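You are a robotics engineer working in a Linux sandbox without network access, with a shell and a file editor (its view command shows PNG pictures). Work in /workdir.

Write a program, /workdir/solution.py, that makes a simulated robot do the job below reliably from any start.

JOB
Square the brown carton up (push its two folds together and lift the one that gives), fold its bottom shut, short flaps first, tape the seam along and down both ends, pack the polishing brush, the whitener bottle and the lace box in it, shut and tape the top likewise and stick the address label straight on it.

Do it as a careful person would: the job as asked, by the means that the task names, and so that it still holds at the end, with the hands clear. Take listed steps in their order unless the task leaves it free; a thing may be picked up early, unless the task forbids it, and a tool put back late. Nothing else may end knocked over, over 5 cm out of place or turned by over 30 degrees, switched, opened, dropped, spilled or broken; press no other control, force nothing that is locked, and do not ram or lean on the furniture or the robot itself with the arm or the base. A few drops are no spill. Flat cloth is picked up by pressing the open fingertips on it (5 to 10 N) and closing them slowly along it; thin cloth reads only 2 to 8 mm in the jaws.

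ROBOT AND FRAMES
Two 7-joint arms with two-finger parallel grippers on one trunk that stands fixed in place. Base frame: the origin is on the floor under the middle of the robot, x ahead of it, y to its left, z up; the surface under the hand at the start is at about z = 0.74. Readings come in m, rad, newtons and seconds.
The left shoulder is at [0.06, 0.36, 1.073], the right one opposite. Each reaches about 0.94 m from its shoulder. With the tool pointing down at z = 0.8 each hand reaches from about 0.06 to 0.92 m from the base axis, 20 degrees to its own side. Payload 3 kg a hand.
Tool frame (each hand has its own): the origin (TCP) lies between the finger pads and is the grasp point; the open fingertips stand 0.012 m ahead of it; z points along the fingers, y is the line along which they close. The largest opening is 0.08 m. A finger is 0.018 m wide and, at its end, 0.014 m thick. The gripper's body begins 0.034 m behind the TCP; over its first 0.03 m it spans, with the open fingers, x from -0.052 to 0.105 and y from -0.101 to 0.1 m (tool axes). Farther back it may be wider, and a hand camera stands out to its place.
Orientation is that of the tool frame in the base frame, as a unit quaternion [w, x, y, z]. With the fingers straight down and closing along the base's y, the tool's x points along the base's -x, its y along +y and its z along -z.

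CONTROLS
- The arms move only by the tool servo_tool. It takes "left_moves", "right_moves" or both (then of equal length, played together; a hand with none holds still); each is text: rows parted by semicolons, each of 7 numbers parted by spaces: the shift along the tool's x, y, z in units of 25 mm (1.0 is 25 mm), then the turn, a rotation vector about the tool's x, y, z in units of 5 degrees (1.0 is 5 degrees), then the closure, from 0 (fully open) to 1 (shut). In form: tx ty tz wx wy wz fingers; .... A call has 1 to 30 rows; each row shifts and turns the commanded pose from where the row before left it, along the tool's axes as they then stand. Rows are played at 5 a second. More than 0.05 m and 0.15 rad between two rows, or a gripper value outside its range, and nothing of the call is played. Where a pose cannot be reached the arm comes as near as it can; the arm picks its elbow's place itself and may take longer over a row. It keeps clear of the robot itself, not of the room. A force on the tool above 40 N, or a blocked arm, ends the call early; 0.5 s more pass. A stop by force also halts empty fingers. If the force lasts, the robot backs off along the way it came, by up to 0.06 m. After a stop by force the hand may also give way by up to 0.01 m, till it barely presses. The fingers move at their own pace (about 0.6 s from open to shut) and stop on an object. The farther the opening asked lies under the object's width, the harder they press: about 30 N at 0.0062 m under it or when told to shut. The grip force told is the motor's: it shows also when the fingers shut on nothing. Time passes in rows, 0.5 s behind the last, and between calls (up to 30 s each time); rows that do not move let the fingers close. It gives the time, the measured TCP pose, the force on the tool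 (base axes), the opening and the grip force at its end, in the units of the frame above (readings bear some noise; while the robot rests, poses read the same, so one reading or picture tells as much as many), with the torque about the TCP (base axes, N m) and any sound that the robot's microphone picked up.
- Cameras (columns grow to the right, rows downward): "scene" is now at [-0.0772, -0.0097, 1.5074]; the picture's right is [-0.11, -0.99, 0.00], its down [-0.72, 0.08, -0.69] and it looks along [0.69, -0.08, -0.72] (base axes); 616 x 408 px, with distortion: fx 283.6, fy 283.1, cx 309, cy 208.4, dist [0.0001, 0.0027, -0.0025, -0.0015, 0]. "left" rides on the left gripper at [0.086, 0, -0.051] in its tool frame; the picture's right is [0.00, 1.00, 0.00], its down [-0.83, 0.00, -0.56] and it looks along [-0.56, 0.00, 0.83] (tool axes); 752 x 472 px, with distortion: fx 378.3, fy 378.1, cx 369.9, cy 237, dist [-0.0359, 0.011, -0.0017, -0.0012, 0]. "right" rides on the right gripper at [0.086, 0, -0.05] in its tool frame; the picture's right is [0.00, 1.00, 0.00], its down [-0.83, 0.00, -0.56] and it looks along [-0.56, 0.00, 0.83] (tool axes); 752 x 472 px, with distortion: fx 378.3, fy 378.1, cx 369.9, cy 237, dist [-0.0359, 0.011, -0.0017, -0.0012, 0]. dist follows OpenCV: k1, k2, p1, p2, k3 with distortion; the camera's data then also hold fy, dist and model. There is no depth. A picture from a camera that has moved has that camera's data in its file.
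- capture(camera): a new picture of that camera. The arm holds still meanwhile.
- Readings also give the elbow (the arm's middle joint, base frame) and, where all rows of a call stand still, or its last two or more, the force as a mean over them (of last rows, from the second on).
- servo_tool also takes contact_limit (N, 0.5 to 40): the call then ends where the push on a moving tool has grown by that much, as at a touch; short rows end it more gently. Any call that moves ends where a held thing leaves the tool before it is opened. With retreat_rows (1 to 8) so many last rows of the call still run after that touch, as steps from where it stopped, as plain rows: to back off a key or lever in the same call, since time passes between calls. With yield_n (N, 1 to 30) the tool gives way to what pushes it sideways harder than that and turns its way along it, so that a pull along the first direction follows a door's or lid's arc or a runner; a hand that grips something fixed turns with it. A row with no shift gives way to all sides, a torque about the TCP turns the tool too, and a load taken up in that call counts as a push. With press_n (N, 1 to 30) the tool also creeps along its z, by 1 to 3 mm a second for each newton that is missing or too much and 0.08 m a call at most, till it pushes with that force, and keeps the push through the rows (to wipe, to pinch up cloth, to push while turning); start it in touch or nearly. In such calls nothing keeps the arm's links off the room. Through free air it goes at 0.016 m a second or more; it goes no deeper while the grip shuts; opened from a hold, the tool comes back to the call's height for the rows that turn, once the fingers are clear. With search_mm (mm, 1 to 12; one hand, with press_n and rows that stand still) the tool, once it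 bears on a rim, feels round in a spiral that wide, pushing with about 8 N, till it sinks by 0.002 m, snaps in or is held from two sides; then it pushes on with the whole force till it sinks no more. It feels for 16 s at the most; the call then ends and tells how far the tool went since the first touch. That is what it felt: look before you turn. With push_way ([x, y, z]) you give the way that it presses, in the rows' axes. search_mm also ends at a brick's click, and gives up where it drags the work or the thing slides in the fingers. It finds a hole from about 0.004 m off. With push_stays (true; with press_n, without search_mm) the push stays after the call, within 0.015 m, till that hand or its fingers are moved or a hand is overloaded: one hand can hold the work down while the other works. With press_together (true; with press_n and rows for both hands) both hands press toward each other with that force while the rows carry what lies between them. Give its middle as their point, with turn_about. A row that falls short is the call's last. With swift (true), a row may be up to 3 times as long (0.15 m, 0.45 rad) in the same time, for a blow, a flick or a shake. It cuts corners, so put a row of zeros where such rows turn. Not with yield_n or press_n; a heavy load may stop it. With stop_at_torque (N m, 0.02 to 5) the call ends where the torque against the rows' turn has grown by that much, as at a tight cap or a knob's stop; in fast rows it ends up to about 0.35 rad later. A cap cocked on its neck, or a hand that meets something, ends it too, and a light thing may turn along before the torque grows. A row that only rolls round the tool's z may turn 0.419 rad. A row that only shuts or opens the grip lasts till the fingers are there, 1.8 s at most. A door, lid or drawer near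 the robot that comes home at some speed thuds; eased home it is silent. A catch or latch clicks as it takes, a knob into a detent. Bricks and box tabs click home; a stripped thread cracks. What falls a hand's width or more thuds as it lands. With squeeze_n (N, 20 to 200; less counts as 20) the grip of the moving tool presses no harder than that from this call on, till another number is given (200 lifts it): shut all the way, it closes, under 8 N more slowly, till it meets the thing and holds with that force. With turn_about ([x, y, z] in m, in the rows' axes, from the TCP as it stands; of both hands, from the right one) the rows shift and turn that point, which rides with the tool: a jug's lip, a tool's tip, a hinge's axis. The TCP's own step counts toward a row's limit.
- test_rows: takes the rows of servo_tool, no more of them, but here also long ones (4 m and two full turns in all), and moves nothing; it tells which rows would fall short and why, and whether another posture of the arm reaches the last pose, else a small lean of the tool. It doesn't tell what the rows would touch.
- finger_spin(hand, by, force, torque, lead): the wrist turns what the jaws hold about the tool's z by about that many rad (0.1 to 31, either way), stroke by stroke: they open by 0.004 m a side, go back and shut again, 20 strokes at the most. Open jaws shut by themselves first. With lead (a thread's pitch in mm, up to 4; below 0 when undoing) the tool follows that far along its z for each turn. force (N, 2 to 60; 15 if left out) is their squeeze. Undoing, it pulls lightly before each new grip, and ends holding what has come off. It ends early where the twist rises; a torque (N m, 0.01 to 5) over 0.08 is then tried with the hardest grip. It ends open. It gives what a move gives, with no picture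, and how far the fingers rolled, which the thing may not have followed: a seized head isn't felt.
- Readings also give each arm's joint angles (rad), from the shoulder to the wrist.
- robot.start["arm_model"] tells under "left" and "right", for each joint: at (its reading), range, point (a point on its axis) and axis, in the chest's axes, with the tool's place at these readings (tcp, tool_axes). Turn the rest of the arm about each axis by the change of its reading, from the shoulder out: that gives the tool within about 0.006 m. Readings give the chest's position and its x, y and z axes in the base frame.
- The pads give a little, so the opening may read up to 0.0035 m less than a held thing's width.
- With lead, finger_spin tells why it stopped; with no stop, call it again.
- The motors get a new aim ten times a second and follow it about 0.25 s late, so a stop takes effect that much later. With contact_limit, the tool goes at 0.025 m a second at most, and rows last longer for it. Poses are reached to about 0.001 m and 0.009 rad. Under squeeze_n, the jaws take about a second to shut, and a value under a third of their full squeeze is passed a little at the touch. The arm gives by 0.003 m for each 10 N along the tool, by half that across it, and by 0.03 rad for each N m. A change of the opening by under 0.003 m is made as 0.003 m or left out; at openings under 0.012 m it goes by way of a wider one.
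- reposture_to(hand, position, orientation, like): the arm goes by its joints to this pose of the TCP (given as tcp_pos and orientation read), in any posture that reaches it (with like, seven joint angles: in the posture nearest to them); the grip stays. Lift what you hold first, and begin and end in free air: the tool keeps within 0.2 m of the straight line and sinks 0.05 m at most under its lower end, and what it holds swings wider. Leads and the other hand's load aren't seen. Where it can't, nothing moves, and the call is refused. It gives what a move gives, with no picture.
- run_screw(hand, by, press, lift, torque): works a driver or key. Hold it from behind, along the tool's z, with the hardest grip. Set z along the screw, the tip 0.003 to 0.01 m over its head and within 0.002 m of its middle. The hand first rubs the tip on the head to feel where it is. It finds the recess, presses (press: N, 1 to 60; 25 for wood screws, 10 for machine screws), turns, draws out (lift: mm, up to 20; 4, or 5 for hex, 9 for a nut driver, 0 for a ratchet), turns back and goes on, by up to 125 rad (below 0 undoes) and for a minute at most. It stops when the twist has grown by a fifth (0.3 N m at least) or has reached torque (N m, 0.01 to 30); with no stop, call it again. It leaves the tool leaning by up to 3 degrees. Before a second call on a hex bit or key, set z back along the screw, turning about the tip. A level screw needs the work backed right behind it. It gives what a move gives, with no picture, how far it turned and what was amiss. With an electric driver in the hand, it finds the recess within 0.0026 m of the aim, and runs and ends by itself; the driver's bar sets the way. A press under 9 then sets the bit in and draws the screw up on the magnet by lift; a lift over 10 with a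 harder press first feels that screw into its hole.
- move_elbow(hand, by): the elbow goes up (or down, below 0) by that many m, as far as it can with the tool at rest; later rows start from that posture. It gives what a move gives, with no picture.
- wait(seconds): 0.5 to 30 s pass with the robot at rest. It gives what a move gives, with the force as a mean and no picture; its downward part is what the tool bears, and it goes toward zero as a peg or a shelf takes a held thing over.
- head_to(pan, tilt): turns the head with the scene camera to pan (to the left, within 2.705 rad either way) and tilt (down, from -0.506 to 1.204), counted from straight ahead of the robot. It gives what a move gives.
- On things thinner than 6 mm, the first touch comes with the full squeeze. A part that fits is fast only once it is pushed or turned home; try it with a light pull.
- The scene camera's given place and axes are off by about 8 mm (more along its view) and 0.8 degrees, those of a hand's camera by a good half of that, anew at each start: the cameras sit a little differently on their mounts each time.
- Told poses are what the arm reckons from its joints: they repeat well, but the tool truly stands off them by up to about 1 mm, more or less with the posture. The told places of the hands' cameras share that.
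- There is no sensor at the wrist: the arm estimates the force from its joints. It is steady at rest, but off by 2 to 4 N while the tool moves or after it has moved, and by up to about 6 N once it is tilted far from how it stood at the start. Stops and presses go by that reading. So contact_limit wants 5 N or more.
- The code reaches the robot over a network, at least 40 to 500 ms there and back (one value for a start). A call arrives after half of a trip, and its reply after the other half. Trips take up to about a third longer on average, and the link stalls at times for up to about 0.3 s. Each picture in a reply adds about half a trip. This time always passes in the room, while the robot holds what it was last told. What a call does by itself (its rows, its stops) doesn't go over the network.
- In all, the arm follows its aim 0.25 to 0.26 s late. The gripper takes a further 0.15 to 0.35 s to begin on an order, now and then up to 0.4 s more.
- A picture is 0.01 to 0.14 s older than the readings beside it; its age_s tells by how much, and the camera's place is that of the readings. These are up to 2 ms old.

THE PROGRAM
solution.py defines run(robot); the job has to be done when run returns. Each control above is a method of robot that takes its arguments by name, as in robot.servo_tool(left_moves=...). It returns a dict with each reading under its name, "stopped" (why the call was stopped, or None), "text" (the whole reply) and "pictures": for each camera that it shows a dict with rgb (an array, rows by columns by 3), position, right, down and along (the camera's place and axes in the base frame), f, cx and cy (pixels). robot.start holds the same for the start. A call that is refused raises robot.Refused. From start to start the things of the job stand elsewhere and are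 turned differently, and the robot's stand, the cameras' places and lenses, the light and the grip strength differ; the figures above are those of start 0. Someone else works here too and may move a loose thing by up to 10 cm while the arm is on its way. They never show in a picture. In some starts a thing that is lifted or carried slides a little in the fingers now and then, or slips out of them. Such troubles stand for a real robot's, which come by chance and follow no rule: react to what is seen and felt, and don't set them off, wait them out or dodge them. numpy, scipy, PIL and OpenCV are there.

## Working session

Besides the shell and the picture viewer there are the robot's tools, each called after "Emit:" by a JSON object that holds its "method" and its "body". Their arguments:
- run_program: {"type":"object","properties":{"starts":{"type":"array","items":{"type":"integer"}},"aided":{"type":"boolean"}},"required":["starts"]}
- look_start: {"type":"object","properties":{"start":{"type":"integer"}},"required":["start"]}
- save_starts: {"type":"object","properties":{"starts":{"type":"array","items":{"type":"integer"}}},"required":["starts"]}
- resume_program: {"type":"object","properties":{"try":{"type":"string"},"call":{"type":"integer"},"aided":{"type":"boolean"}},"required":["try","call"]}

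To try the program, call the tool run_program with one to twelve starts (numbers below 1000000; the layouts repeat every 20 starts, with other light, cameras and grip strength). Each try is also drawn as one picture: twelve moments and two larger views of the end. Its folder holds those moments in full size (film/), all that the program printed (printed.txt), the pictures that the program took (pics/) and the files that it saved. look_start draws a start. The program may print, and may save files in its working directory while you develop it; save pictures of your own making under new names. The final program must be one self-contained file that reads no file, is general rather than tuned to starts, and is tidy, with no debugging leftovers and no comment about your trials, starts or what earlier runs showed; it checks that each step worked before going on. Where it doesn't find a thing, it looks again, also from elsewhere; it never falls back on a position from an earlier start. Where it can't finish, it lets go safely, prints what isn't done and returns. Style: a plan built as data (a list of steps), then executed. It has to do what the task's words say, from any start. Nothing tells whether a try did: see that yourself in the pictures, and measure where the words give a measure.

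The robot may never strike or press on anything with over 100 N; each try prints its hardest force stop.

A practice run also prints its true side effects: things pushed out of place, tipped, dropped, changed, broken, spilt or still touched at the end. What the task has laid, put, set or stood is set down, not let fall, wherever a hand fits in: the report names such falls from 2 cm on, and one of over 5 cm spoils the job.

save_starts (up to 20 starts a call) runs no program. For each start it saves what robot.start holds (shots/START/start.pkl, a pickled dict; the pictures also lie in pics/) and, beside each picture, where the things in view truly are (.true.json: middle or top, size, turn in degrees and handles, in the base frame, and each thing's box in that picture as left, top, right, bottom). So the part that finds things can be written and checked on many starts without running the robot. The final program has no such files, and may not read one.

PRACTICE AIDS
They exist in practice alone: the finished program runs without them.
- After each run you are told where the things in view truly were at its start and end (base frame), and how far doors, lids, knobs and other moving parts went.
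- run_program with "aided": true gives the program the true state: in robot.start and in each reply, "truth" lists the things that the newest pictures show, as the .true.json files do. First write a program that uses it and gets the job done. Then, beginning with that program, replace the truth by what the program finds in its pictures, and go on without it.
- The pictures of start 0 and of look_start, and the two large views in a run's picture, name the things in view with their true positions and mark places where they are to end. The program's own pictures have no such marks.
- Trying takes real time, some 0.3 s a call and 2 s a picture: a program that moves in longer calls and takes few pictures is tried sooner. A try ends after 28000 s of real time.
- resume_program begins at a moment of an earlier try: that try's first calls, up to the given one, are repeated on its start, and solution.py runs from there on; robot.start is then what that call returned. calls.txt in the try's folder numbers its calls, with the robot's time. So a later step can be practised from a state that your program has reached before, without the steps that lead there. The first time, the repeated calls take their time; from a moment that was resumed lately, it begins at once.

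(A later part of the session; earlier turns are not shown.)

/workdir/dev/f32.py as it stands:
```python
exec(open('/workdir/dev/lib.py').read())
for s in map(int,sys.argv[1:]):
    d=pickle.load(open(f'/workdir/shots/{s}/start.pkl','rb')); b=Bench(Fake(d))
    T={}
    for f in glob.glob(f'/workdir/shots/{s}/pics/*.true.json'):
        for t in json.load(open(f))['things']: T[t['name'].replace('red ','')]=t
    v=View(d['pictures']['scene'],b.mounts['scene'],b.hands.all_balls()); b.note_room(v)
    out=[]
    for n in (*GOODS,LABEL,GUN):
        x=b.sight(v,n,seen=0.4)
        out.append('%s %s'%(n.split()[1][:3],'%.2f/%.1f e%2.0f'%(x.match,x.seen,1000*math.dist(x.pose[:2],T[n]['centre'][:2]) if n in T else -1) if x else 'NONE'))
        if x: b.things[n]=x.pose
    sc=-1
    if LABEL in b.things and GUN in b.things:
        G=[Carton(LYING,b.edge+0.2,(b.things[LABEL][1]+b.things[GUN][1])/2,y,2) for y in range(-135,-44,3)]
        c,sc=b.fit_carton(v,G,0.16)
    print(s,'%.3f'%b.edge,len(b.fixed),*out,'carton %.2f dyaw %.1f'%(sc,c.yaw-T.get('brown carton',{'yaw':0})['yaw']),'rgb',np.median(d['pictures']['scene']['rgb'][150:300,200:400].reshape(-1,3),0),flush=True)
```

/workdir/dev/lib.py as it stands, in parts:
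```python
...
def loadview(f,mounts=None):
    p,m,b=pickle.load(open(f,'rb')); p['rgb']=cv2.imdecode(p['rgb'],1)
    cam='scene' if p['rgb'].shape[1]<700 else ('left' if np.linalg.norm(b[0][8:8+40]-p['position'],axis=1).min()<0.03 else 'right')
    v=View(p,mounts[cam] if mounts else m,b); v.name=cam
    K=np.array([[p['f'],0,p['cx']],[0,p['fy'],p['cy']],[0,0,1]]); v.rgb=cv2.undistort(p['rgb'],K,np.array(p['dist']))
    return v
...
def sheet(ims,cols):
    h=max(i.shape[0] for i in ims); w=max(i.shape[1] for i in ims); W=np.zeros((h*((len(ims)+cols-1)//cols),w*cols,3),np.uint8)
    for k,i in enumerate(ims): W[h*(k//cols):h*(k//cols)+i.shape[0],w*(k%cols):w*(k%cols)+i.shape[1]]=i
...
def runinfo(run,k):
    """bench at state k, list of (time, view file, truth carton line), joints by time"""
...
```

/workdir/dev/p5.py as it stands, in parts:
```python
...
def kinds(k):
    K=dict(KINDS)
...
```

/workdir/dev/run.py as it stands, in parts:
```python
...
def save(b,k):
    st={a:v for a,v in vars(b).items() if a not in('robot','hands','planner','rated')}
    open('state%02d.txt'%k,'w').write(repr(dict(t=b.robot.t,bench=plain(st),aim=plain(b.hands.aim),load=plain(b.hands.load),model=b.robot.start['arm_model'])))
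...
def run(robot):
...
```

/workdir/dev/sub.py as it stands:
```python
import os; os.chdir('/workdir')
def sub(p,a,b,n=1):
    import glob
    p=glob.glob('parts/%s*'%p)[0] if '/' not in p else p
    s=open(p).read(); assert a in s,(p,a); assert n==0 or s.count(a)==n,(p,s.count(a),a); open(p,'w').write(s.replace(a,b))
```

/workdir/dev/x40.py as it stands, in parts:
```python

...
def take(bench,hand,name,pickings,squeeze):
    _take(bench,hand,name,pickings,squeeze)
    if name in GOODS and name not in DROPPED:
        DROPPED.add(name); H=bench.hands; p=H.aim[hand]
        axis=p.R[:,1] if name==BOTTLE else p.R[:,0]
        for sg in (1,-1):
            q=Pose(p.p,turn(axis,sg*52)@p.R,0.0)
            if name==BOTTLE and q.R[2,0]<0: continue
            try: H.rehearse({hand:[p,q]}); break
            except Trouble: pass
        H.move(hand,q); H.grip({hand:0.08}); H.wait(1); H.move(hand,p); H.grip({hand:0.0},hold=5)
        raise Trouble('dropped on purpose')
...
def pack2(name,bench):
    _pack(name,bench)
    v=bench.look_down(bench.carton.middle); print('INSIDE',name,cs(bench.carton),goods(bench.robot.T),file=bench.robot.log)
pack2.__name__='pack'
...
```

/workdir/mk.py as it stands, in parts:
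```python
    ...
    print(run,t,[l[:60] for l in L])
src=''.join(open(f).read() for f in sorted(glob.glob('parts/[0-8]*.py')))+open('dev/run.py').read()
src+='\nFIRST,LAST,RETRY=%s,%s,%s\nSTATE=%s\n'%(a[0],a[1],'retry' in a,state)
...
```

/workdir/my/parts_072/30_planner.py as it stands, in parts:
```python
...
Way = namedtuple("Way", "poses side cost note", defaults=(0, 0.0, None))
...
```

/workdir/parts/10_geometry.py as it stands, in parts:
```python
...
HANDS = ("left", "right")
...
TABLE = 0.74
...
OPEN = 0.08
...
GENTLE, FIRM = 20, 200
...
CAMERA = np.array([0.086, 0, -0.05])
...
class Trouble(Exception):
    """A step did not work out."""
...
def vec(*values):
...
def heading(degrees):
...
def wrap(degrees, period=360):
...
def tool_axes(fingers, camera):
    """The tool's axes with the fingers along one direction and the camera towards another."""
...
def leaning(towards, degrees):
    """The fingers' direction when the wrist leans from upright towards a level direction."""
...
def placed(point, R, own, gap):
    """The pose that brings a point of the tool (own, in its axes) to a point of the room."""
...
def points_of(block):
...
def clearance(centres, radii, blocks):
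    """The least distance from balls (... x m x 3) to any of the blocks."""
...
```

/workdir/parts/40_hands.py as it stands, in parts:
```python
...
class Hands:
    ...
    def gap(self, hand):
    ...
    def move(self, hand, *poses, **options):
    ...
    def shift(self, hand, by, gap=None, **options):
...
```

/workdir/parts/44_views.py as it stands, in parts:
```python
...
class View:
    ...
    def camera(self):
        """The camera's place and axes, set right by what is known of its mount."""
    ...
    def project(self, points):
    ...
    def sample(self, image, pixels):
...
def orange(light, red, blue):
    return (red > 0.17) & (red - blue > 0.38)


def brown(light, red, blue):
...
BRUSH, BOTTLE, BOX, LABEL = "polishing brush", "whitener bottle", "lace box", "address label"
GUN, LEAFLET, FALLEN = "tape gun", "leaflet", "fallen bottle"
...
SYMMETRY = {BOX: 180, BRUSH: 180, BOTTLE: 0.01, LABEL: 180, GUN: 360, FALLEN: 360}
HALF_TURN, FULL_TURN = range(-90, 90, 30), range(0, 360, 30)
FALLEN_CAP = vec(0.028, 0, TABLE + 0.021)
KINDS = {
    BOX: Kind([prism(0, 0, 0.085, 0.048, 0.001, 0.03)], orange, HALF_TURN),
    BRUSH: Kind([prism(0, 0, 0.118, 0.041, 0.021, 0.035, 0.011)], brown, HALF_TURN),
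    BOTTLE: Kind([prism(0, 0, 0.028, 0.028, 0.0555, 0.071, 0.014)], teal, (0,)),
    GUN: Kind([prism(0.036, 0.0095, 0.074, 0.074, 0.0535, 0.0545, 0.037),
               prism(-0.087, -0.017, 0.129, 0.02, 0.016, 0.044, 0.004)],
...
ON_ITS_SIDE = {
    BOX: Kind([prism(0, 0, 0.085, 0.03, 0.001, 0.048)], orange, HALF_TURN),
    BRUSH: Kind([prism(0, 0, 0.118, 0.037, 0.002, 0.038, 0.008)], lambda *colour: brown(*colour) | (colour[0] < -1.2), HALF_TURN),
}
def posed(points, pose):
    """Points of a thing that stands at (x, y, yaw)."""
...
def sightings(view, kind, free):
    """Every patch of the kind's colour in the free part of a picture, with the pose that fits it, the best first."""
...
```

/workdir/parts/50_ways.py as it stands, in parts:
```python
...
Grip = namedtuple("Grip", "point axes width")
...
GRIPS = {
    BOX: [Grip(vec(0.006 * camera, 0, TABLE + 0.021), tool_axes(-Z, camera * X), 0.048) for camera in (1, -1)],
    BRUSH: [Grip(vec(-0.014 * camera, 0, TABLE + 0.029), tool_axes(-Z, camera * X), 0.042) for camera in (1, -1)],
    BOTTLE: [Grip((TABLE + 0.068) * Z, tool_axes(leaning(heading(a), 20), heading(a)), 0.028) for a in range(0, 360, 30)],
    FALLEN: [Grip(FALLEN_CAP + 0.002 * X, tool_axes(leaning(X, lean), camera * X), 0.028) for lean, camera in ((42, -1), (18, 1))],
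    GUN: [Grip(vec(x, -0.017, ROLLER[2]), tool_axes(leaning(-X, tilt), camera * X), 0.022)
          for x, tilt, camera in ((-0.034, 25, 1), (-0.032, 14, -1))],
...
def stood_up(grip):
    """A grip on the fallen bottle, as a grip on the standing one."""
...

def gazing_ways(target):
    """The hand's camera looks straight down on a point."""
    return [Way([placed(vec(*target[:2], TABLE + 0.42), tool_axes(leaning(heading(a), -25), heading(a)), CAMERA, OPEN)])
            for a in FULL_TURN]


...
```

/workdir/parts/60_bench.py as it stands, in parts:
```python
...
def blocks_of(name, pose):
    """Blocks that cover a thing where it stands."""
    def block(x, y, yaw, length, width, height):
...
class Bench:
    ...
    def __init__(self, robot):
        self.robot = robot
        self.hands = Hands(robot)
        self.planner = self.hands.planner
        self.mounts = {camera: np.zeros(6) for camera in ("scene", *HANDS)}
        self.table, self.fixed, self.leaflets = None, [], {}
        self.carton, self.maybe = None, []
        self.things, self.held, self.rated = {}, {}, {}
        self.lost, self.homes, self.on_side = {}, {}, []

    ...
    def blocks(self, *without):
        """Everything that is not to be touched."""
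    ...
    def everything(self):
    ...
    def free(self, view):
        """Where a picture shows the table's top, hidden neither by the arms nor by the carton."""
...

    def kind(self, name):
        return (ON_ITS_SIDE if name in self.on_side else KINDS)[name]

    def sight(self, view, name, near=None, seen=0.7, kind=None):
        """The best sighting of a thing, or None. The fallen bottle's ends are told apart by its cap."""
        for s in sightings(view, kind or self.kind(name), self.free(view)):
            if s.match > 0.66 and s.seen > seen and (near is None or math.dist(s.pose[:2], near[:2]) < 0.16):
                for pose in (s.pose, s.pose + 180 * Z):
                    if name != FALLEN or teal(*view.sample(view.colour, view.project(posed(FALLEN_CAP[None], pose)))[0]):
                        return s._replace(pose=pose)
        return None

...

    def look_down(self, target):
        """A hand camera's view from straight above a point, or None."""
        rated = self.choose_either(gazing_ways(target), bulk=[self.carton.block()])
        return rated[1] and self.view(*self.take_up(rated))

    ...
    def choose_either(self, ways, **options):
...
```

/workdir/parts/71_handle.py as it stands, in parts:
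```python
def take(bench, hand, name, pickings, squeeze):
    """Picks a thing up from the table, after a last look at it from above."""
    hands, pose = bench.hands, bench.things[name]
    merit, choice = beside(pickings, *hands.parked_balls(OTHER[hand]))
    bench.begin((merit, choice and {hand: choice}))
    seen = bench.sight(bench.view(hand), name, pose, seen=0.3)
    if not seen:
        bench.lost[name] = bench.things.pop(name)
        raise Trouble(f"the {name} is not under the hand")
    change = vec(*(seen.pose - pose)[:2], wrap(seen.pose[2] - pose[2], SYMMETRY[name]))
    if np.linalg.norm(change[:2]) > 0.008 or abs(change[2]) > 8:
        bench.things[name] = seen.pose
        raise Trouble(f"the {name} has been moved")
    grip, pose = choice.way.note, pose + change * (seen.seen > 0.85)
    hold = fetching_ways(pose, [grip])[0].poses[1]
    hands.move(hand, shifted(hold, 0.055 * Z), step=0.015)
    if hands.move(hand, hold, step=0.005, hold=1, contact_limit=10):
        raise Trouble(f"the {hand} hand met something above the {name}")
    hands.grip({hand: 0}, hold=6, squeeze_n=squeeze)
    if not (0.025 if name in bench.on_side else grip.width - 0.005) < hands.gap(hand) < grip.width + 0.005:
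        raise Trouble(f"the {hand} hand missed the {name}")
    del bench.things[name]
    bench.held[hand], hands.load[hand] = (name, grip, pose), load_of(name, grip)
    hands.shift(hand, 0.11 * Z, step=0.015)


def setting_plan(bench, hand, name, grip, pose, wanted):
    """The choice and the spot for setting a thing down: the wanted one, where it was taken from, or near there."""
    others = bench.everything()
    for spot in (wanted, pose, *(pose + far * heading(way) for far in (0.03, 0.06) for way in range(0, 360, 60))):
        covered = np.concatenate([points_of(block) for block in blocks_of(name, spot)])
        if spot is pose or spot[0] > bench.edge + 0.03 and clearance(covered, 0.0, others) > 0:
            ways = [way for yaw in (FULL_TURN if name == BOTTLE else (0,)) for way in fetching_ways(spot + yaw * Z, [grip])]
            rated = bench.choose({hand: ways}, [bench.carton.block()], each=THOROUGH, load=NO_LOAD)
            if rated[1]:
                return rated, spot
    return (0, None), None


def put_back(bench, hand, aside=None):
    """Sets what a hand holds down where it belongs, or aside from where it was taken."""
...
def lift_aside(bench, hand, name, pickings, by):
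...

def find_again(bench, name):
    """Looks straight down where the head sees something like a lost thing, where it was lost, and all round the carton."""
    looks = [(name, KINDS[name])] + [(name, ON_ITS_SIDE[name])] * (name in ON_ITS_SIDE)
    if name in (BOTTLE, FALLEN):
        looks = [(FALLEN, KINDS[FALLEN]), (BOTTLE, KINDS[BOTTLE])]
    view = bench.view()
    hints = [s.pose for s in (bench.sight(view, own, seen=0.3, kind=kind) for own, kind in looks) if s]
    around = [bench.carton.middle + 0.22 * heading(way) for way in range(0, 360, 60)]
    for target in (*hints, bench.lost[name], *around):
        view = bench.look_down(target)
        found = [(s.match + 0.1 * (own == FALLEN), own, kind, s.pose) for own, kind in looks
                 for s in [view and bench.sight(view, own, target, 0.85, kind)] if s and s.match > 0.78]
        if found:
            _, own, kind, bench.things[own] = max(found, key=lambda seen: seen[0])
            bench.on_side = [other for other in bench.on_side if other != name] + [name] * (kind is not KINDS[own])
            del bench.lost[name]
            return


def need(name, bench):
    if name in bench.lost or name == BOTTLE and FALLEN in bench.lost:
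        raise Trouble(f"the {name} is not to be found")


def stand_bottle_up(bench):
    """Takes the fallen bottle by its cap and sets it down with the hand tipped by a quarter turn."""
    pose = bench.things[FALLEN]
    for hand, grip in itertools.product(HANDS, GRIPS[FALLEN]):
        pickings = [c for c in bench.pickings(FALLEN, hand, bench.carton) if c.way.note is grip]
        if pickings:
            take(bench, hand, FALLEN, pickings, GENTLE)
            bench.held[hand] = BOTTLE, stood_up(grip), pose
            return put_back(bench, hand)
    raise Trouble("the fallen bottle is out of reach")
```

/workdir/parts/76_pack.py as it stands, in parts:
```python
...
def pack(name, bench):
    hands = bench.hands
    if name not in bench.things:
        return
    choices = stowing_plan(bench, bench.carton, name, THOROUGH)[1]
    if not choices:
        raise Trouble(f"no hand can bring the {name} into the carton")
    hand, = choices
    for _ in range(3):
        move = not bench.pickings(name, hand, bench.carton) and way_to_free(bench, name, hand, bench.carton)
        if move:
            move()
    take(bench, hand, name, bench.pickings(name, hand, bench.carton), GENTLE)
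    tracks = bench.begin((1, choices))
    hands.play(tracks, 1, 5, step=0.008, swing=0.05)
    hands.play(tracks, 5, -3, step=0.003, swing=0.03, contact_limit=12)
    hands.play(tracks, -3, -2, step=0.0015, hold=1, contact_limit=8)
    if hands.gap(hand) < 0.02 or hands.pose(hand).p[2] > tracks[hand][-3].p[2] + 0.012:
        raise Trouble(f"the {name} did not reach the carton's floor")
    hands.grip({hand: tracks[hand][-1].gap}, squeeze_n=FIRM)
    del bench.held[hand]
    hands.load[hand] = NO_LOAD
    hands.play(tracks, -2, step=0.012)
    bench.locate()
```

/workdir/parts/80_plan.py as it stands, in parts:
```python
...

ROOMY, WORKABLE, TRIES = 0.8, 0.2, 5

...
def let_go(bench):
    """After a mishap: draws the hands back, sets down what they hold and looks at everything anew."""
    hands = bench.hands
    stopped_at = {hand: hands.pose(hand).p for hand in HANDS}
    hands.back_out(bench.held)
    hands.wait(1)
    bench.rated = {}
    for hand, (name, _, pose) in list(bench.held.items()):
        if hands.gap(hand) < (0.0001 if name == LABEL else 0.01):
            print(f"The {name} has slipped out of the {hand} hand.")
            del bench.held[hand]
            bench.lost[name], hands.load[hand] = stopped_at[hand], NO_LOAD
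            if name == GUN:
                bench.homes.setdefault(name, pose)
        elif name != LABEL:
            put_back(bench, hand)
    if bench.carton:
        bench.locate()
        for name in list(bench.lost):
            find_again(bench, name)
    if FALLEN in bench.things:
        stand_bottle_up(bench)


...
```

View /workdir/my/m.png

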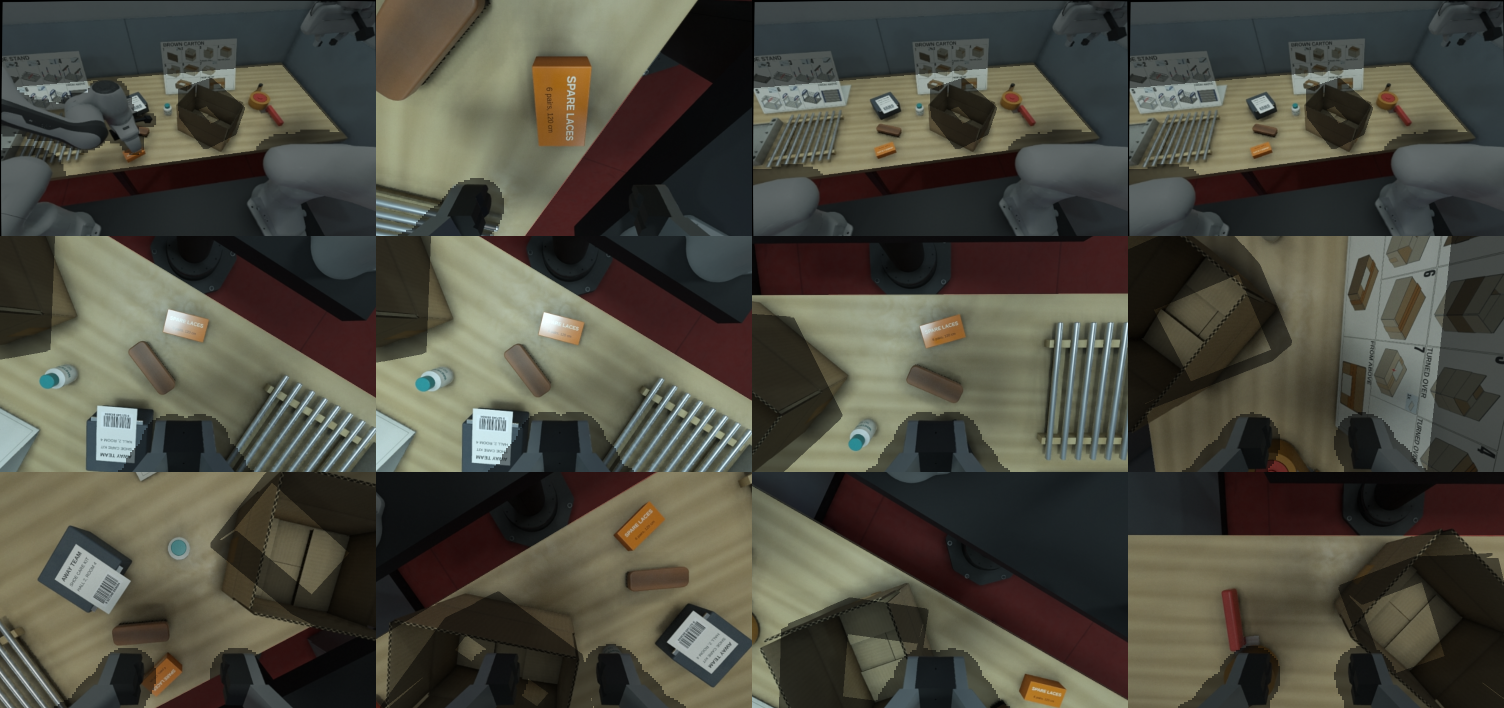

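```bash
cd /workdir && python3 - <<'EOF'
exec(open('/workdir/dev/lib.py').read())
np.set_printoptions(precision=2)
v=loadview('/workdir/runs/073_start27/view007.pkl')
P=posed(np.array([(x,y,0.77) for y in(-0.02,0.02) for x in np.linspace(-0.038,0.038,7)]+[(x,0.04,0.74) for x in(-0.06,0,0.06)]),(0.37,0.162,-74.5))
print(np.hstack([v.sample(v.colour,v.project(P)),v.sample(v.rgb,v.project(P))])); print(v.camera()[0])
EOF
```

```text
[[ -0.05   0.29  -0.19 166.8  125.    82.7 ]
 [  0.05   0.22  -0.09 171.75 138.68 102.55]
 [  0.17   0.15   0.02 178.64 156.43 129.43]
 [  0.31   0.07   0.13 191.54 182.75 171.81]
 [  0.49  -0.     0.19 215.11 220.56 220.46]
 [  0.55  -0.02   0.2  223.   232.88 232.99]
 [  0.57  -0.02   0.2  227.79 238.38 239.16]
 [ -0.11   0.34  -0.3  163.44 116.78  66.93]
 [ -0.04   0.29  -0.2  168.16 126.38  83.13]
 [  0.06   0.24  -0.1  175.06 140.05 102.22]
 [  0.16   0.17  -0.02 182.22 156.06 124.59]
 [  0.28   0.1    0.09 190.32 176.13 157.41]
 [  0.37   0.05   0.15 200.04 194.59 185.28]
 [  0.38   0.05   0.15 202.2  196.1  186.19]
 [ -0.04  -0.     0.   123.19 126.77 103.19]
 [  0.09  -0.02   0.06 137.8  144.05 125.37]
 [  0.12  -0.03   0.06 140.87 149.87 129.81]]
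[0.37 0.16 1.16]
```

```bash
cd /workdir && python3 - <<'EOF'
exec(open('/workdir/dev/sub.py').read())
sub('44','''    return (red > 0.17) & (red - blue > 0.38)
''','''    glare = (light > 0) & (red > -0.05) & (red + blue > 0.11)
    return (red > 0.17) & (red - blue > 0.38) | glare
''')
sub('50','''def gazing_ways(target):
    """The hand's camera looks straight down on a point."""
    return [Way([placed(vec(*target[:2], TABLE + 0.42), tool_axes(leaning(heading(a), -25), heading(a)), CAMERA, OPEN)])
            for a in FULL_TURN]
''','''def gazing_ways(target, slant):
    """The hand's camera looks down on a point of the table."""
    return [Way([placed(vec(*target[:2], TABLE) - 0.42 * leaning(heading(a), slant),
                        tool_axes(leaning(heading(a), slant - 28), heading(a)), CAMERA, OPEN)]) for a in FULL_TURN]
''')
sub('60','''    def look_down(self, target):
        """A hand camera's view from straight above a point, or None."""
        rated = self.choose_either(gazing_ways(target), bulk=[self.carton.block()])''','''    def look_down(self, target, slant):
        """A hand camera's view from above a point, or None."""
        rated = self.choose_either(gazing_ways(target, slant), bulk=[self.carton.block()])''')
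sub('60','''self.lost, self.homes, self.on_side = {}, {}, []''','''self.lost, self.homes, self.found_again = {}, {}, {}''')
sub('60','''    def kind(self, name):
        return (ON_ITS_SIDE if name in self.on_side else KINDS)[name]
''','''    def kind(self, name):
        return self.found_again.get(name, KINDS[name])
''')
sub('71','''    if not seen:
        bench.lost[name] = bench.things.pop(name)
        raise Trouble(f"the {name} is not under the hand")
    change = vec(*(seen.pose - pose)[:2], wrap(seen.pose[2] - pose[2], SYMMETRY[name]))
    if np.linalg.norm(change[:2]) > 0.008 or abs(change[2]) > 8:
        bench.things[name] = seen.pose
        raise Trouble(f"the {name} has been moved")
    grip, pose = choice.way.note, pose + change * (seen.seen > 0.85)
''','''    if seen:
        change = vec(*(seen.pose - pose)[:2], wrap(seen.pose[2] - pose[2], SYMMETRY[name]))
        if np.linalg.norm(change[:2]) > 0.008 or abs(change[2]) > 8:
            bench.things[name] = seen.pose
            raise Trouble(f"the {name} has been moved")
        pose = pose + change * (seen.seen > 0.85)
    elif name not in bench.found_again:
        bench.lost[name] = bench.things.pop(name)
        raise Trouble(f"the {name} is not under the hand")
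    grip = choice.way.note
''')
sub('71','''    if not (0.025 if name in bench.on_side else grip.width - 0.005) < hands.gap(hand) < grip.width + 0.005:''',
'''    if not (grip.width - 0.005 if bench.kind(name) is KINDS[name] else 0.025) < hands.gap(hand) < grip.width + 0.005:''')
s=open('parts/71_handle.py').read()
a=s.index('def find_again('); b=s.index('def need(')
s=s[:a]+'''def find_again(bench, name):
    """A hand looks where the head sees something like a lost thing, where it was lost, and all round the carton."""
    looks = [(name, kinds[name]) for kinds in (KINDS, ON_ITS_SIDE) if name in kinds]
    if name in (BOTTLE, FALLEN):
        looks = [(FALLEN, KINDS[FALLEN]), (BOTTLE, KINDS[BOTTLE])]
    view = bench.view()
    hints = [s.pose for s in (bench.sight(view, own, seen=0.3, kind=kind) for own, kind in looks) if s]
    around = [bench.carton.middle + 0.2 * heading(way) for way in range(0, 360, 60)]
    for target in (*hints, bench.lost[name], *around):
        view = bench.look_down(target, 18)
        found = [(s.match + 0.1 * (own == FALLEN), own, kind, s.pose) for own, kind in looks
                 for s in [view and bench.sight(view, own, seen=0.85, kind=kind)] if s and s.match > 0.82]
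        if found:
            _, own, kind, pose = max(found, key=lambda seen: seen[0])
            bench.things[own], bench.found_again[own] = pose, kind
            del bench.lost[name]
            return


'''+s[b:]
open('parts/71_handle.py','w').write(s)
sub('dev/x40.py','bench.look_down(bench.carton.middle)','bench.look_down(bench.carton.middle,0)')
sub('dev/x40.py','sg*52','sg*(52 if name==BOTTLE else 72)')
sub('dev/x40.py','H.move(hand,q);','H.move(hand,q); H.shift(hand,-0.015*Z);')
sub('dev/run.py',"if a not in('robot','hands','planner','rated')","if a not in('robot','hands','planner','rated','found_again')")
EOF
python3 dev/f32.py $(seq 100 119) > my/f32_after3.txt; diff <(cut -c1-110 my/f32_after3.txt)  <(cut -c1-110 my/f32_after2.txt) | head; ./mk.py from 072_start27 5 9 retry dev/x40.py
```

```text
1,20c1,20
< 100 0.384 5 box 0.98/1.1 e13 bru 0.99/1.1 e13 bot 0.99/1.3 e13 lab 0.99/1.1 e14 gun 0.96/1.1 e-1 carton 0.85 d
< 101 0.288 5 box 0.99/1.1 e 1 bru 0.99/1.1 e 1 bot 0.99/1.2 e 1 lab 1.00/1.1 e 3 gun 0.98/1.1 e-1 carton 0.89 d
< 102 0.240 5 box 1.00/1.1 e11 bru 1.00/1.1 e 5 bot 0.99/1.2 e 6 lab 1.00/1.1 e14 gun 1.00/1.1 e-1 carton 0.91 d
< 103 0.236 5 box 1.00/1.1 e 5 bru 1.00/1.1 e 5 bot 0.99/1.2 e 5 lab 1.00/1.1 e 8 gun 0.98/0.9 e 8 carton 0.90 d
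< 104 0.224 5 box 0.98/1.1 e20 bru 1.00/1.1 e21 bot 0.99/1.2 e22 lab 1.00/1.1 e23 gun 0.98/1.0 e-1 carton 0.87 d
< 105 0.288 5 box 0.98/1.1 e 3 bru 1.00/1.1 e 1 bot 0.99/1.2 e 2 lab 1.00/1.1 e 0 gun 0.98/1.1 e-1 carton 0.88 d
< 106 0.404 5 box 1.00/1.1 e18 bru 1.00/1.1 e22 bot 0.99/1.2 e23 lab 0.90/1.1 e37 gun 0.98/1.0 e-1 carton 0.84 d
< 107 0.308 5 box 0.99/1.1 e25 bru 1.00/1.1 e29 bot 0.99/1.3 e31 lab 1.00/1.1 e34 gun 0.98/1.1 e-1 carton 0.89 d
< 108 0.236 5 box 0.99/1.1 e10 bru 1.00/1.1 e10 bot 0.99/1.2 e12 lab 0.97/1.0 e11 gun 0.98/0.7 e20 carton 0.88 d
runs/072_start27 695.2 ['327 695.2 s reposture_to\n']
```

Emit:
{"method": "resume_program", "body": {"try": "072_start27", "call": 328, "aided": true}}

```text
start 27: the program ran to its end; ended at 1045 s after 184 calls; force stops 0; side effects: wj whitener was dropped, not set down; whitener bottle was let fall 12 cm into its place; picture: runs/074_start27/film.png
truly, at the start (base frame, m): polishing brush middle [0.479, 0.145, 0.759], turned 65.0 degrees; brown carton inside top [0.364, -0.123, 0.828], turned -68.0 degrees; whitener bottle middle [0.589, -0.015, 0.775], turned -87.0 degrees; lace box middle [0.353, 0.158, 0.755], turned 115.0 degrees; address label middle [0.619, 0.15, 0.815], turned -65.0 degrees; label feeder middle [0.642, 0.161, 0.777], turned -65.0 degrees; leaflet middle [0.837, -0.228, 0.873], turned -92.0 degrees; brown carton back top flap middle [0.557, -0.227, 0.752], turned to 0.0 degrees (shut 90.0, open 0.0); steel rod middle [0.505, 0.402, 0.762], turned 0.0 degrees; brown carton left top flap middle [0.475, -0.039, 0.749], turned to 0.0 degrees (shut 90.0, open 0.0); brown carton back wall middle [0.47, -0.263, 0.752], turned to 178.0 degrees (shut 90.0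, open 0.0); brown carton front top flap middle [0.492, -0.07, 0.742], turned to 0.0 degrees (shut 90.0, open 0.0); steel rod middle [0.505, 0.436, 0.762], turned 0.0 degrees; steel rod middle [0.505, 0.47, 0.762], turned 0.0 degrees; brown carton left wall middle [0.392, -0.074, 0.749], turned to 2.0 degrees (shut 90.0, open 0.0); brown carton back bottom flap middle [0.384, -0.299, 0.752], turned to 0.0 degrees (shut 90.0, open 0.0)
truly, at the end (base frame, m): brown carton middle [0.387, -0.151, 0.792], turned 50.0 degrees; polishing brush middle [0.45, -0.227, 0.765], turned -41.0 degrees; brown carton inside top [0.453, -0.206, 0.748], turned 50.0 degrees; whitener bottle middle [0.575, -0.027, 0.761], turned -56.0 degrees; lace box middle [0.447, -0.163, 0.762], turned 139.0 degrees; address label middle [0.619, 0.15, 0.815], turned -65.0 degrees; brown carton left top flap middle [0.376, -0.298, 0.882], turned to -1.2 degrees (shut 90.0, open 0.0); brown carton back top flap middle [0.524, -0.258, 0.886], turned to -1.4 degrees (shut 90.0, open 0.0)
truly, parts that move: brown carton back top flap turns from 90 (shut) to 0 (open) degrees: 0 at the start, -1.5 to 0.1 on the way, -1.4 at the end; brown carton left top flap turns from 90 (shut) to 0 (open) degrees: 0 at the start, -1.2 to 0 on the way, -1.2 at the end; brown carton back wall turns from 90 (shut) to 0 (open) degrees: 178 at the start, 92 to 178 on the way, 92.1 at the end; brown carton front top flap turns from 90 (shut) to 0 (open) degrees: 0 at the start, -1.1 to 0 on the way, -1.1 at the end; brown carton left wall turns from 90 (shut) to 0 (open) degrees: 2 at the start, 2 to 88 on the way, 87.9 at the end; brown carton back bottom flap turns from 90 (shut) to 0 (open) degrees: 0 at the start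, 0 to 90.3 on the way, 90.3 at the end; brown carton right top flap turns from 90 (shut) to 0 (open) degrees: -0 at the start, -0.3 to -0 on the way, -0.3 at the end; brown carton right wall turns from 90 (shut) to 0 (open) degrees: 88 at the start, 87.9 to 88 on the way, 87.9 at the end
FAILED 5 pack t=763 Trouble('dropped on purpose') ['pack2:2497', 'pack:2243', 'take:2494']
Trouble while trying to pack the lace box: dropped on purpose
The lace box has slipped out of the left hand.
FAILED 6 pack t=902 Trouble('dropped on purpose') ['pack2:2497', 'pack:2243', 'take:2494']
Trouble while trying to pack the polishing brush: dropped on purpose
The polishing brush has slipped out of the right hand.
FAILED 7 pack t=1010 Trouble('dropped on purpose') ['pack2:2497', 'pack:2243', 'take:2494']
Trouble while trying to pack the whitener bottle: dropped on purpose
The whitener bottle has slipped out of the left hand.
Trouble while trying to pack the whitener bottle: the fallen bottle is out of reach
Trouble while trying to pack the whitener bottle: the fallen bottle is out of reach
Trouble while trying to pack the whitener bottle: the fallen bottle is out of reach
Trouble while trying to pack the whitener bottle: the fallen bottle is out of reach
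Trouble while trying to pack the whitener bottle: the fallen bottle is out of reach
GAVE UP at 7 pack the whitener bottle
```

```bash
cd /workdir && grep "INSIDE" runs/074_start27/log.txt | cut -c1-330; python3 - <<'EOF'
exec(open('/workdir/dev/lib.py').read())
b,V,J=runinfo('072_start27',5); ims=[]
for f in sorted(glob.glob('/workdir/runs/074_start27/view*.pkl')):
    v=loadview(f)
    if v.name=='scene' or v.camera()[0][2]<1.08: continue
    o=[(round(float(s.match),2),round(float(s.seen),2),s.pose.round(3).tolist()) for k in (KINDS[FALLEN],KINDS[BOTTLE]) for s in sightings(v,k,b.free(v))[:1]]
    print(f[-7:-4],v.name,o)
    ims.append(cv2.resize(v.rgb,(500,314)))
sheet(ims,3)
EOF
```

```text
INSIDE lace box upright 0.4563 -0.1996 yaw -131.4 sh 90.1 fl [ 0. -3.  1. -0.] brush [0.479, 0.145, 0.759]/65.0/0 bottle [0.591, -0.014, 0.775]/-87.0/0 box [0.443, -0.16, 0.762]/139.0/7
INSIDE polishing brush upright 0.4579 -0.2068 yaw -129.1 sh 90.2 fl [ 1. -2. -1. -0.] brush [0.45, -0.227, 0.765]/-41.0/174 bottle [0.591, -0.014, 0.775]/-87.0/0 box [0.447, -0.163, 0.762]/139.0/6
007 right [(0.98, 1.03, [0.61, -0.02, -20.944]), (1.0, 1.04, [0.591, -0.013, -0.664])]
014 right [(0.93, 0.44, [0.595, -0.013, 55.789]), (1.0, 0.92, [0.594, -0.014, 0.572])]
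019 left [(1.0, 0.25, [0.592, 0.132, -65.287])]
020 left [(0.97, 1.04, [0.604, -0.031, -55.637]), (1.0, 1.08, [0.593, -0.015, 2.629])]
021 right [(0.87, 1.0, [0.732, 0.457, 91.008]), (0.97, 0.23, [0.594, -0.013, -3.038])]
022 right [(0.75, 1.04, [0.609, -0.003, 30.569]), (1.0, 1.05, [0.593, -0.013, -1.707])]
023 right [(0.77, 1.04, [0.61, -0.003, 18.875]), (0.99, 1.04, [0.592, -0.013, -2.106])]
028 right [(0.68, 1.02, [0.459, -0.163, -34.447]), (0.99, 0.83, [0.594, -0.014, 0.607])]
033 right [(0.95, 1.03, [0.577, -0.025, -147.114]), (0.62, 1.05, [0.542, -0.048, 5.327])]
```

View /workdir/my/m.png

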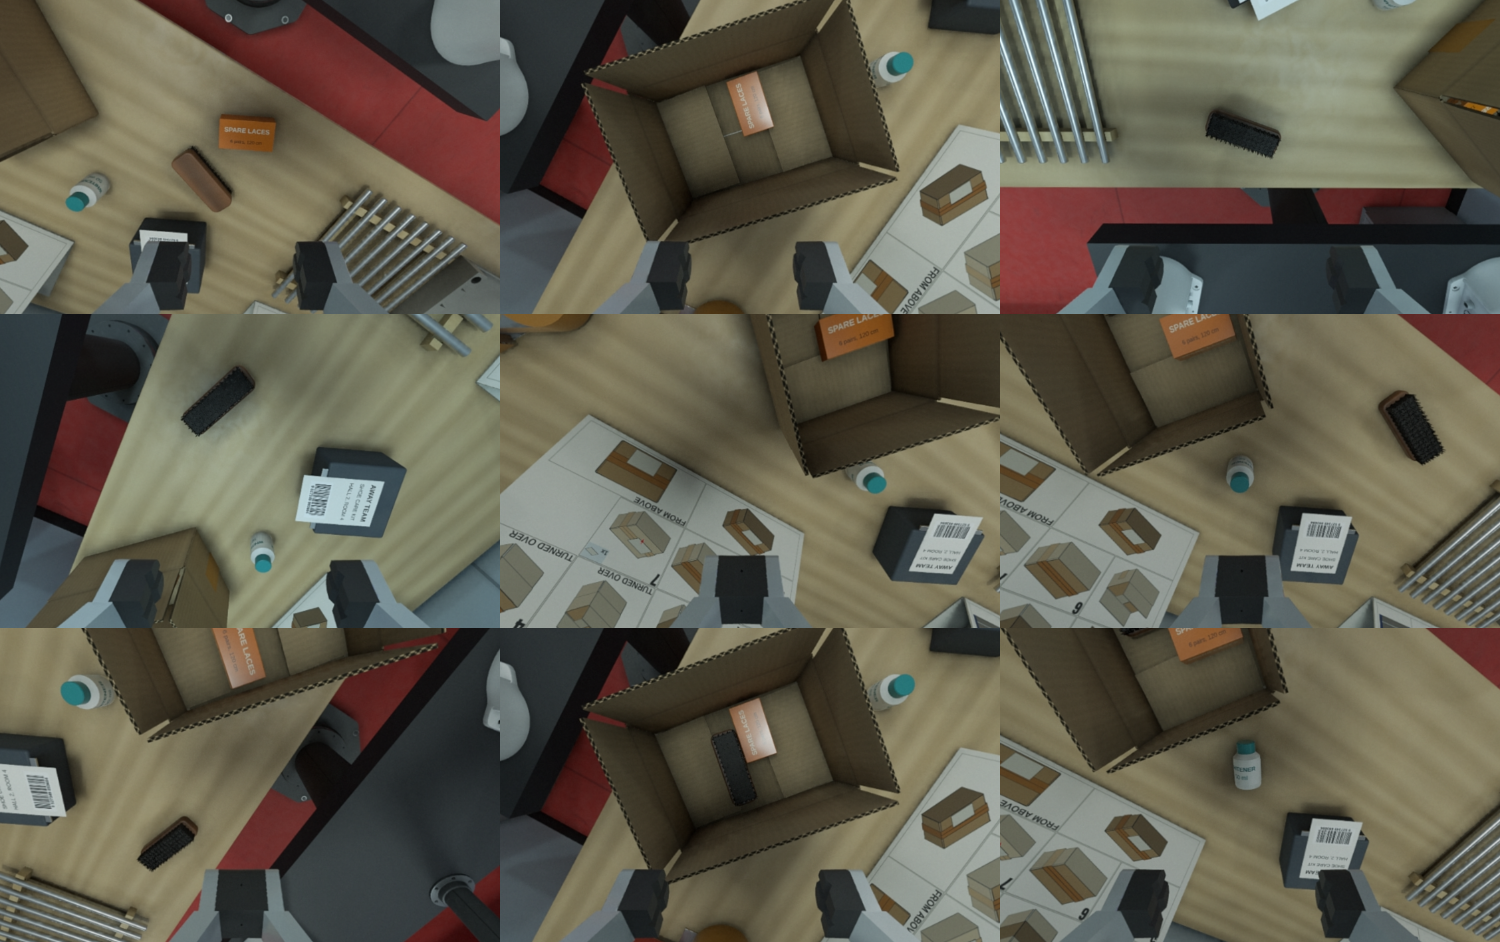

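```bash
cd /workdir && python3 - <<'EOF'
exec(open('/workdir/dev/lib.py').read())
b,V,J=runinfo('072_start27',5); ims=[]
for n in (17,18,19,20,22,23,25):
    v=loadview('/workdir/runs/074_start27/view%03d.pkl'%n)
    o=[]
    for th in(-1.2,-0.9,-0.7):
        k=ON_ITS_SIDE[BRUSH]._replace(colour=lambda *c: brown(*c)|(c[0]<th))
        o+=[(round(float(s.match),2),round(float(s.seen),2),s.pose.round(3).tolist()) for s in sightings(v,k,b.free(v)) if math.dist(s.pose[:2],(0.43,0.15))<0.1][:1]
    print(n,v.name,o)
    if n in(19,20,22):
        im=v.rgb.copy(); m=ON_ITS_SIDE[BRUSH].colour(*np.moveaxis(v.colour,2,0))&b.free(v); im[m,1]=200; ims.append(cv2.resize(im,(500,314)))
sheet(ims,3)
EOF
grep -n "capture" runs/074_start27/log.txt | sed -n '17,25p' | cut -c1-60
```

```text
17 scene [(0.84, 1.09, [0.394, 0.175, 68.442]), (0.93, 1.08, [0.397, 0.176, 69.641]), (0.95, 1.08, [0.397, 0.176, 70.642])]
18 scene [(0.79, 1.06, [0.394, 0.175, 67.494]), (0.91, 1.09, [0.396, 0.175, 69.594]), (0.95, 1.08, [0.396, 0.175, 70.256])]
19 left [(0.8, 1.02, [0.404, 0.177, 69.163]), (0.95, 1.02, [0.403, 0.177, 69.83]), (0.96, 1.02, [0.404, 0.176, 69.282])]
20 left [(0.64, 1.02, [0.389, 0.186, 48.032]), (0.96, 1.02, [0.399, 0.178, 69.867]), (0.97, 1.02, [0.399, 0.178, 69.897])]
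22 right [(0.64, 1.02, [0.415, 0.165, 53.628]), (0.96, 1.02, [0.402, 0.175, 69.645]), (0.97, 1.03, [0.403, 0.178, 70.018])]
23 right [(0.93, 1.03, [0.4, 0.174, 70.023]), (0.96, 1.03, [0.401, 0.176, 69.602]), (0.98, 1.02, [0.401, 0.178, 69.835])]
25 right [(0.97, 1.01, [0.399, 0.179, 69.541]), (0.98, 1.01, [0.399, 0.179, 69.511]), (0.96, 1.01, [0.4, 0.179, 69.375])]
112:880.1 capture {'camera': 'right'} [0.388, -0.141, 0.792]
125:902.2 capture {'camera': 'scene'} [0.388, -0.141, 0.792]
131:911.4 capture {'camera': 'scene'} [0.388, -0.141, 0.792]
132:911.4 capture {'camera': 'scene'} [0.388, -0.141, 0.792]
134:916.5 capture {'camera': 'left'} [0.388, -0.141, 0.792] 
136:920.7 capture {'camera': 'left'} [0.388, -0.141, 0.792] 
139:925.7 capture {'camera': 'right'} [0.388, -0.141, 0.792]
142:927.6 capture {'camera': 'right'} [0.388, -0.141, 0.792]
144:930.9 capture {'camera': 'right'} [0.388, -0.141, 0.792]
```

View /workdir/my/m.png

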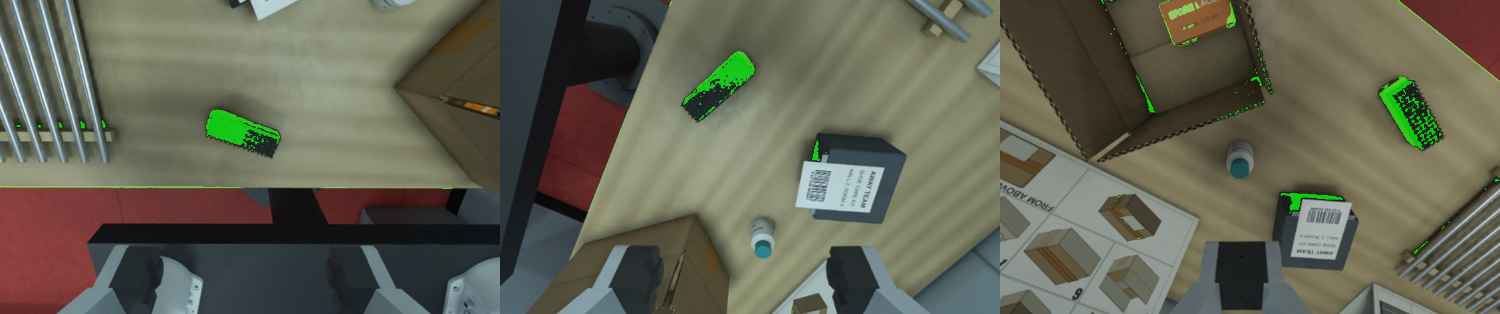

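```bash
cd /workdir && python3 - <<'EOF'
exec(open('/workdir/dev/sub.py').read())
sub('44','(colour[0] < -1.2)','(colour[0] < -0.8)')
sub('50','''    FALLEN: [Grip(FALLEN_CAP + 0.002 * X, tool_axes(leaning(X, lean), camera * X), 0.028) for lean, camera in ((42, -1), (18, 1))],
''','''    FALLEN: [Grip(FALLEN_CAP + x * X, tool_axes(leaning(X, lean), camera * X), width)
             for x, lean, camera, width in ((0.002, 42, -1, 0.028), (0.002, 18, 1, 0.028), (-0.034, 0, 1, 0.04), (-0.034, 0, -1, 0.04))],
''')
sub('60','''        for s in sightings(view, kind or self.kind(name), self.free(view)):
            if s.match > 0.66 and s.seen > seen and (near is None or math.dist(s.pose[:2], near[:2]) < 0.16):
''','''        for s in sightings(view, kind or self.kind(name), self.free(view)):
            apart = clearance(vec(*s.pose[:2], TABLE + 0.02)[None], 0.0, self.blocks(name)) > 0
            if s.match > 0.66 and s.seen > seen and apart and (near is None or math.dist(s.pose[:2], near[:2]) < 0.16):
''')
s=open('parts/71_handle.py').read()
a=s.index('def find_again('); b=s.index('def need(')
s=s[:a]+'''def find_again(bench, name):
    """A hand looks where the head sees something like a lost thing, where it was lost, and all round the carton."""
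    looks = [(name, kinds[name]) for kinds in (KINDS, ON_ITS_SIDE) if name in kinds]
    if name in (BOTTLE, FALLEN):
        looks = [(FALLEN, KINDS[FALLEN]), (BOTTLE, KINDS[BOTTLE])]

    def best_in(view, seen):
        found = [(s.match + 0.12 * (own == FALLEN), own, kind, s.pose) for own, kind in looks
                 for s in [view and bench.sight(view, own, seen=seen, kind=kind)] if s and s.match > 0.82]
        return max(found, key=lambda one: one[0])[1:] if found else None

    hint = best_in(bench.view(), 0.3)
    targets = [bench.lost[name], *(bench.carton.middle + 0.2 * heading(way) for way in range(0, 360, 60))]
    for _ in range(12):
        if not hint and not targets:
            return
        target = hint[2] if hint else targets.pop(0)
        hint = best_in(bench.look_down(target, 0 if name in (BOTTLE, FALLEN) else 18), 0.7)
        if hint and math.dist(hint[2][:2], target[:2]) < 0.06:
            own, bench.found_again[hint[0]], bench.things[own] = hint
            del bench.lost[name]
            return


'''+s[b:]
a=s.index('def stand_bottle_up(')
s=s[:a]+'''def stand_bottle_up(bench):
    """Takes the fallen bottle by its cap and sets it down with the hand tipped. Where need be, first lays it handier."""
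    def pickings(hand, grip, by=0 * X):
        return [choice for choice in bench.pickings(FALLEN, hand, bench.carton, by) if choice.way.note is grip]

    pose = bench.things[FALLEN]
    by_cap, by_body = (list(itertools.product(HANDS, grips)) for grips in (GRIPS[FALLEN][:2], GRIPS[FALLEN][2:]))
    for hand, grip in by_cap:
        if pickings(hand, grip):
            take(bench, hand, FALLEN, pickings(hand, grip), GENTLE)
            bench.held[hand] = BOTTLE, stood_up(grip), pose
            return put_back(bench, hand)
    for far, way, yaw in itertools.product((0.02, 0.07, 0.13), range(0, 360, 60), range(0, 360, 45)):
        by = far * heading(way) + yaw * Z
        if is_free(bench, FALLEN, pose + by, 0.01) and any(pickings(hand, grip, by) for hand, grip in by_cap):
            for hand, grip in by_body:
                if pickings(hand, grip) and pickings(hand, grip, by):
                    return lift_aside(bench, hand, FALLEN, pickings(hand, grip), by)
    raise Trouble("the fallen bottle is out of reach")
'''
open('parts/71_handle.py','w').write(s)
sub('71','''            own, bench.found_again[hint[0]], bench.things[own] = hint
''','''            own, kind, pose = hint
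            bench.found_again[own], bench.things[own] = kind, pose
''')
sub('71','''def setting_plan(bench, hand, name, grip, pose, wanted):
    """The choice and the spot for setting a thing down: the wanted one, where it was taken from, or near there."""
    others = bench.everything()
''','''def is_free(bench, name, spot, margin=0.0):
    covered = np.concatenate([points_of(block) for block in blocks_of(name, spot)])
    return spot[0] > bench.edge + 0.04 and clearance(covered, margin, [bench.carton.block(), *bench.blocks(name)]) > 0


def setting_plan(bench, hand, name, grip, pose, wanted):
    """The choice and the spot for setting a thing down: the wanted one, where it was taken from, or near there."""
''')
sub('71','''        covered = np.concatenate([points_of(block) for block in blocks_of(name, spot)])
        if spot is pose or spot[0] > bench.edge + 0.03 and clearance(covered, 0.0, others) > 0:
''','''        if spot is pose or is_free(bench, name, spot):
''')
sub('80','''    if FALLEN in bench.things:
        stand_bottle_up(bench)
''','''    for _ in range(3):
        if FALLEN in bench.things:
            stand_bottle_up(bench)
''')
sub('80','0.8, 0.2, 5','0.8, 0.2, 7')
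sub('71','''    if name in bench.lost or name == BOTTLE and FALLEN in bench.lost:''','''    if name in bench.lost or name == BOTTLE and FALLEN in {**bench.lost, **bench.things}:''')
EOF
./mk.py from 074_start27 7 9 retry dev/x40.py
```

```text
runs/074_start27 976.4 ['466 976.4 s reposture_to\n']
```

Emit:
{"method": "resume_program", "body": {"try": "074_start27", "call": 467, "aided": true}}

```text
start 27: the program ran to its end; ended at 1325 s after 180 calls; force stops 0; side effects: wj polisher was dropped, not set down; polishing brush was let fall 5 cm into its place; picture: runs/075_start27/film.png
truly, at the start (base frame, m): polishing brush middle [0.479, 0.145, 0.759], turned 65.0 degrees; brown carton inside top [0.364, -0.123, 0.828], turned -68.0 degrees; whitener bottle middle [0.589, -0.015, 0.775], turned -87.0 degrees; lace box middle [0.353, 0.158, 0.755], turned 115.0 degrees; address label middle [0.619, 0.15, 0.815], turned -65.0 degrees; label feeder middle [0.642, 0.161, 0.777], turned -65.0 degrees; leaflet middle [0.837, -0.228, 0.873], turned -92.0 degrees; brown carton back top flap middle [0.557, -0.227, 0.752], turned to 0.0 degrees (shut 90.0, open 0.0); steel rod middle [0.505, 0.402, 0.762], turned 0.0 degrees; brown carton left top flap middle [0.475, -0.039, 0.749], turned to 0.0 degrees (shut 90.0, open 0.0); brown carton back wall middle [0.47, -0.263, 0.752], turned to 178.0 degrees (shut 90.0, open 0.0); brown carton front top flap middle [0.492, -0.07, 0.742], turned to 0.0 degrees (shut 90.0, open 0.0); steel rod middle [0.505, 0.436, 0.762], turned 0.0 degrees; steel rod middle [0.505, 0.47, 0.762], turned 0.0 degrees; brown carton left wall middle [0.392, -0.074, 0.749], turned to 2.0 degrees (shut 90.0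, open 0.0); brown carton back bottom flap middle [0.384, -0.299, 0.752], turned to 0.0 degrees (shut 90.0, open 0.0)
truly, at the end (base frame, m): brown carton middle [0.389, -0.148, 0.792], turned 50.0 degrees; polishing brush middle [0.371, 0.206, 0.759], turned 47.0 degrees; whitener bottle middle [0.507, -0.22, 0.779], turned 107.0 degrees; lace box middle [0.44, -0.158, 0.761], turned 141.0 degrees; address label middle [0.619, 0.15, 0.815], turned -65.0 degrees
truly, parts that move: brown carton back top flap turns from 90 (shut) to 0 (open) degrees: 0 at the start, -6 to 89.1 on the way, 51.2 at the end; brown carton left top flap turns from 90 (shut) to 0 (open) degrees: 0 at the start, -1.2 to 155.6 on the way, 94.2 at the end; brown carton back wall turns from 90 (shut) to 0 (open) degrees: 178 at the start, 92 to 178 on the way, 92.1 at the end; brown carton front top flap turns from 90 (shut) to 0 (open) degrees: 0 at the start, -0.2 to 87.8 on the way, 50.4 at the end; brown carton left wall turns from 90 (shut) to 0 (open) degrees: 2 at the start, 2 to 88 on the way, 87.9 at the end; brown carton back bottom flap turns from 90 (shut) to 0 (open) degrees: 0 at the start, 0 to 90.3 on the way, 90.2 at the end; brown carton right top flap turns from 90 (shut) to 0 (open) degrees: -0 at the start, -0.6 to 155.4 on the way, 94.1 at the end; brown carton right wall turns from 90 (shut) to 0 (open) degrees: 88 at the start, 87.9 to 88 on the way, 87.9 at the end
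FAILED 7 pack t=1007 Trouble('dropped on purpose') ['pack2:2518', 'pack:2263', 'take:2515']
Trouble while trying to pack the whitener bottle: dropped on purpose
The whitener bottle has slipped out of the right hand.
Trouble while trying to pack the whitener bottle: the fallen bottle has been moved
Trouble while trying to pack the whitener bottle: the fallen bottle has been moved
Trouble while trying to pack the whitener bottle: the fallen bottle has been moved
Trouble while trying to pack the whitener bottle: the fallen bottle has been moved
ALL DONE upright 0.4598 -0.2043 yaw -129.2 sh 90.4 fl [54. 90. 53. 90.] | [0.389, -0.148, 0.792] 50.0/90
```

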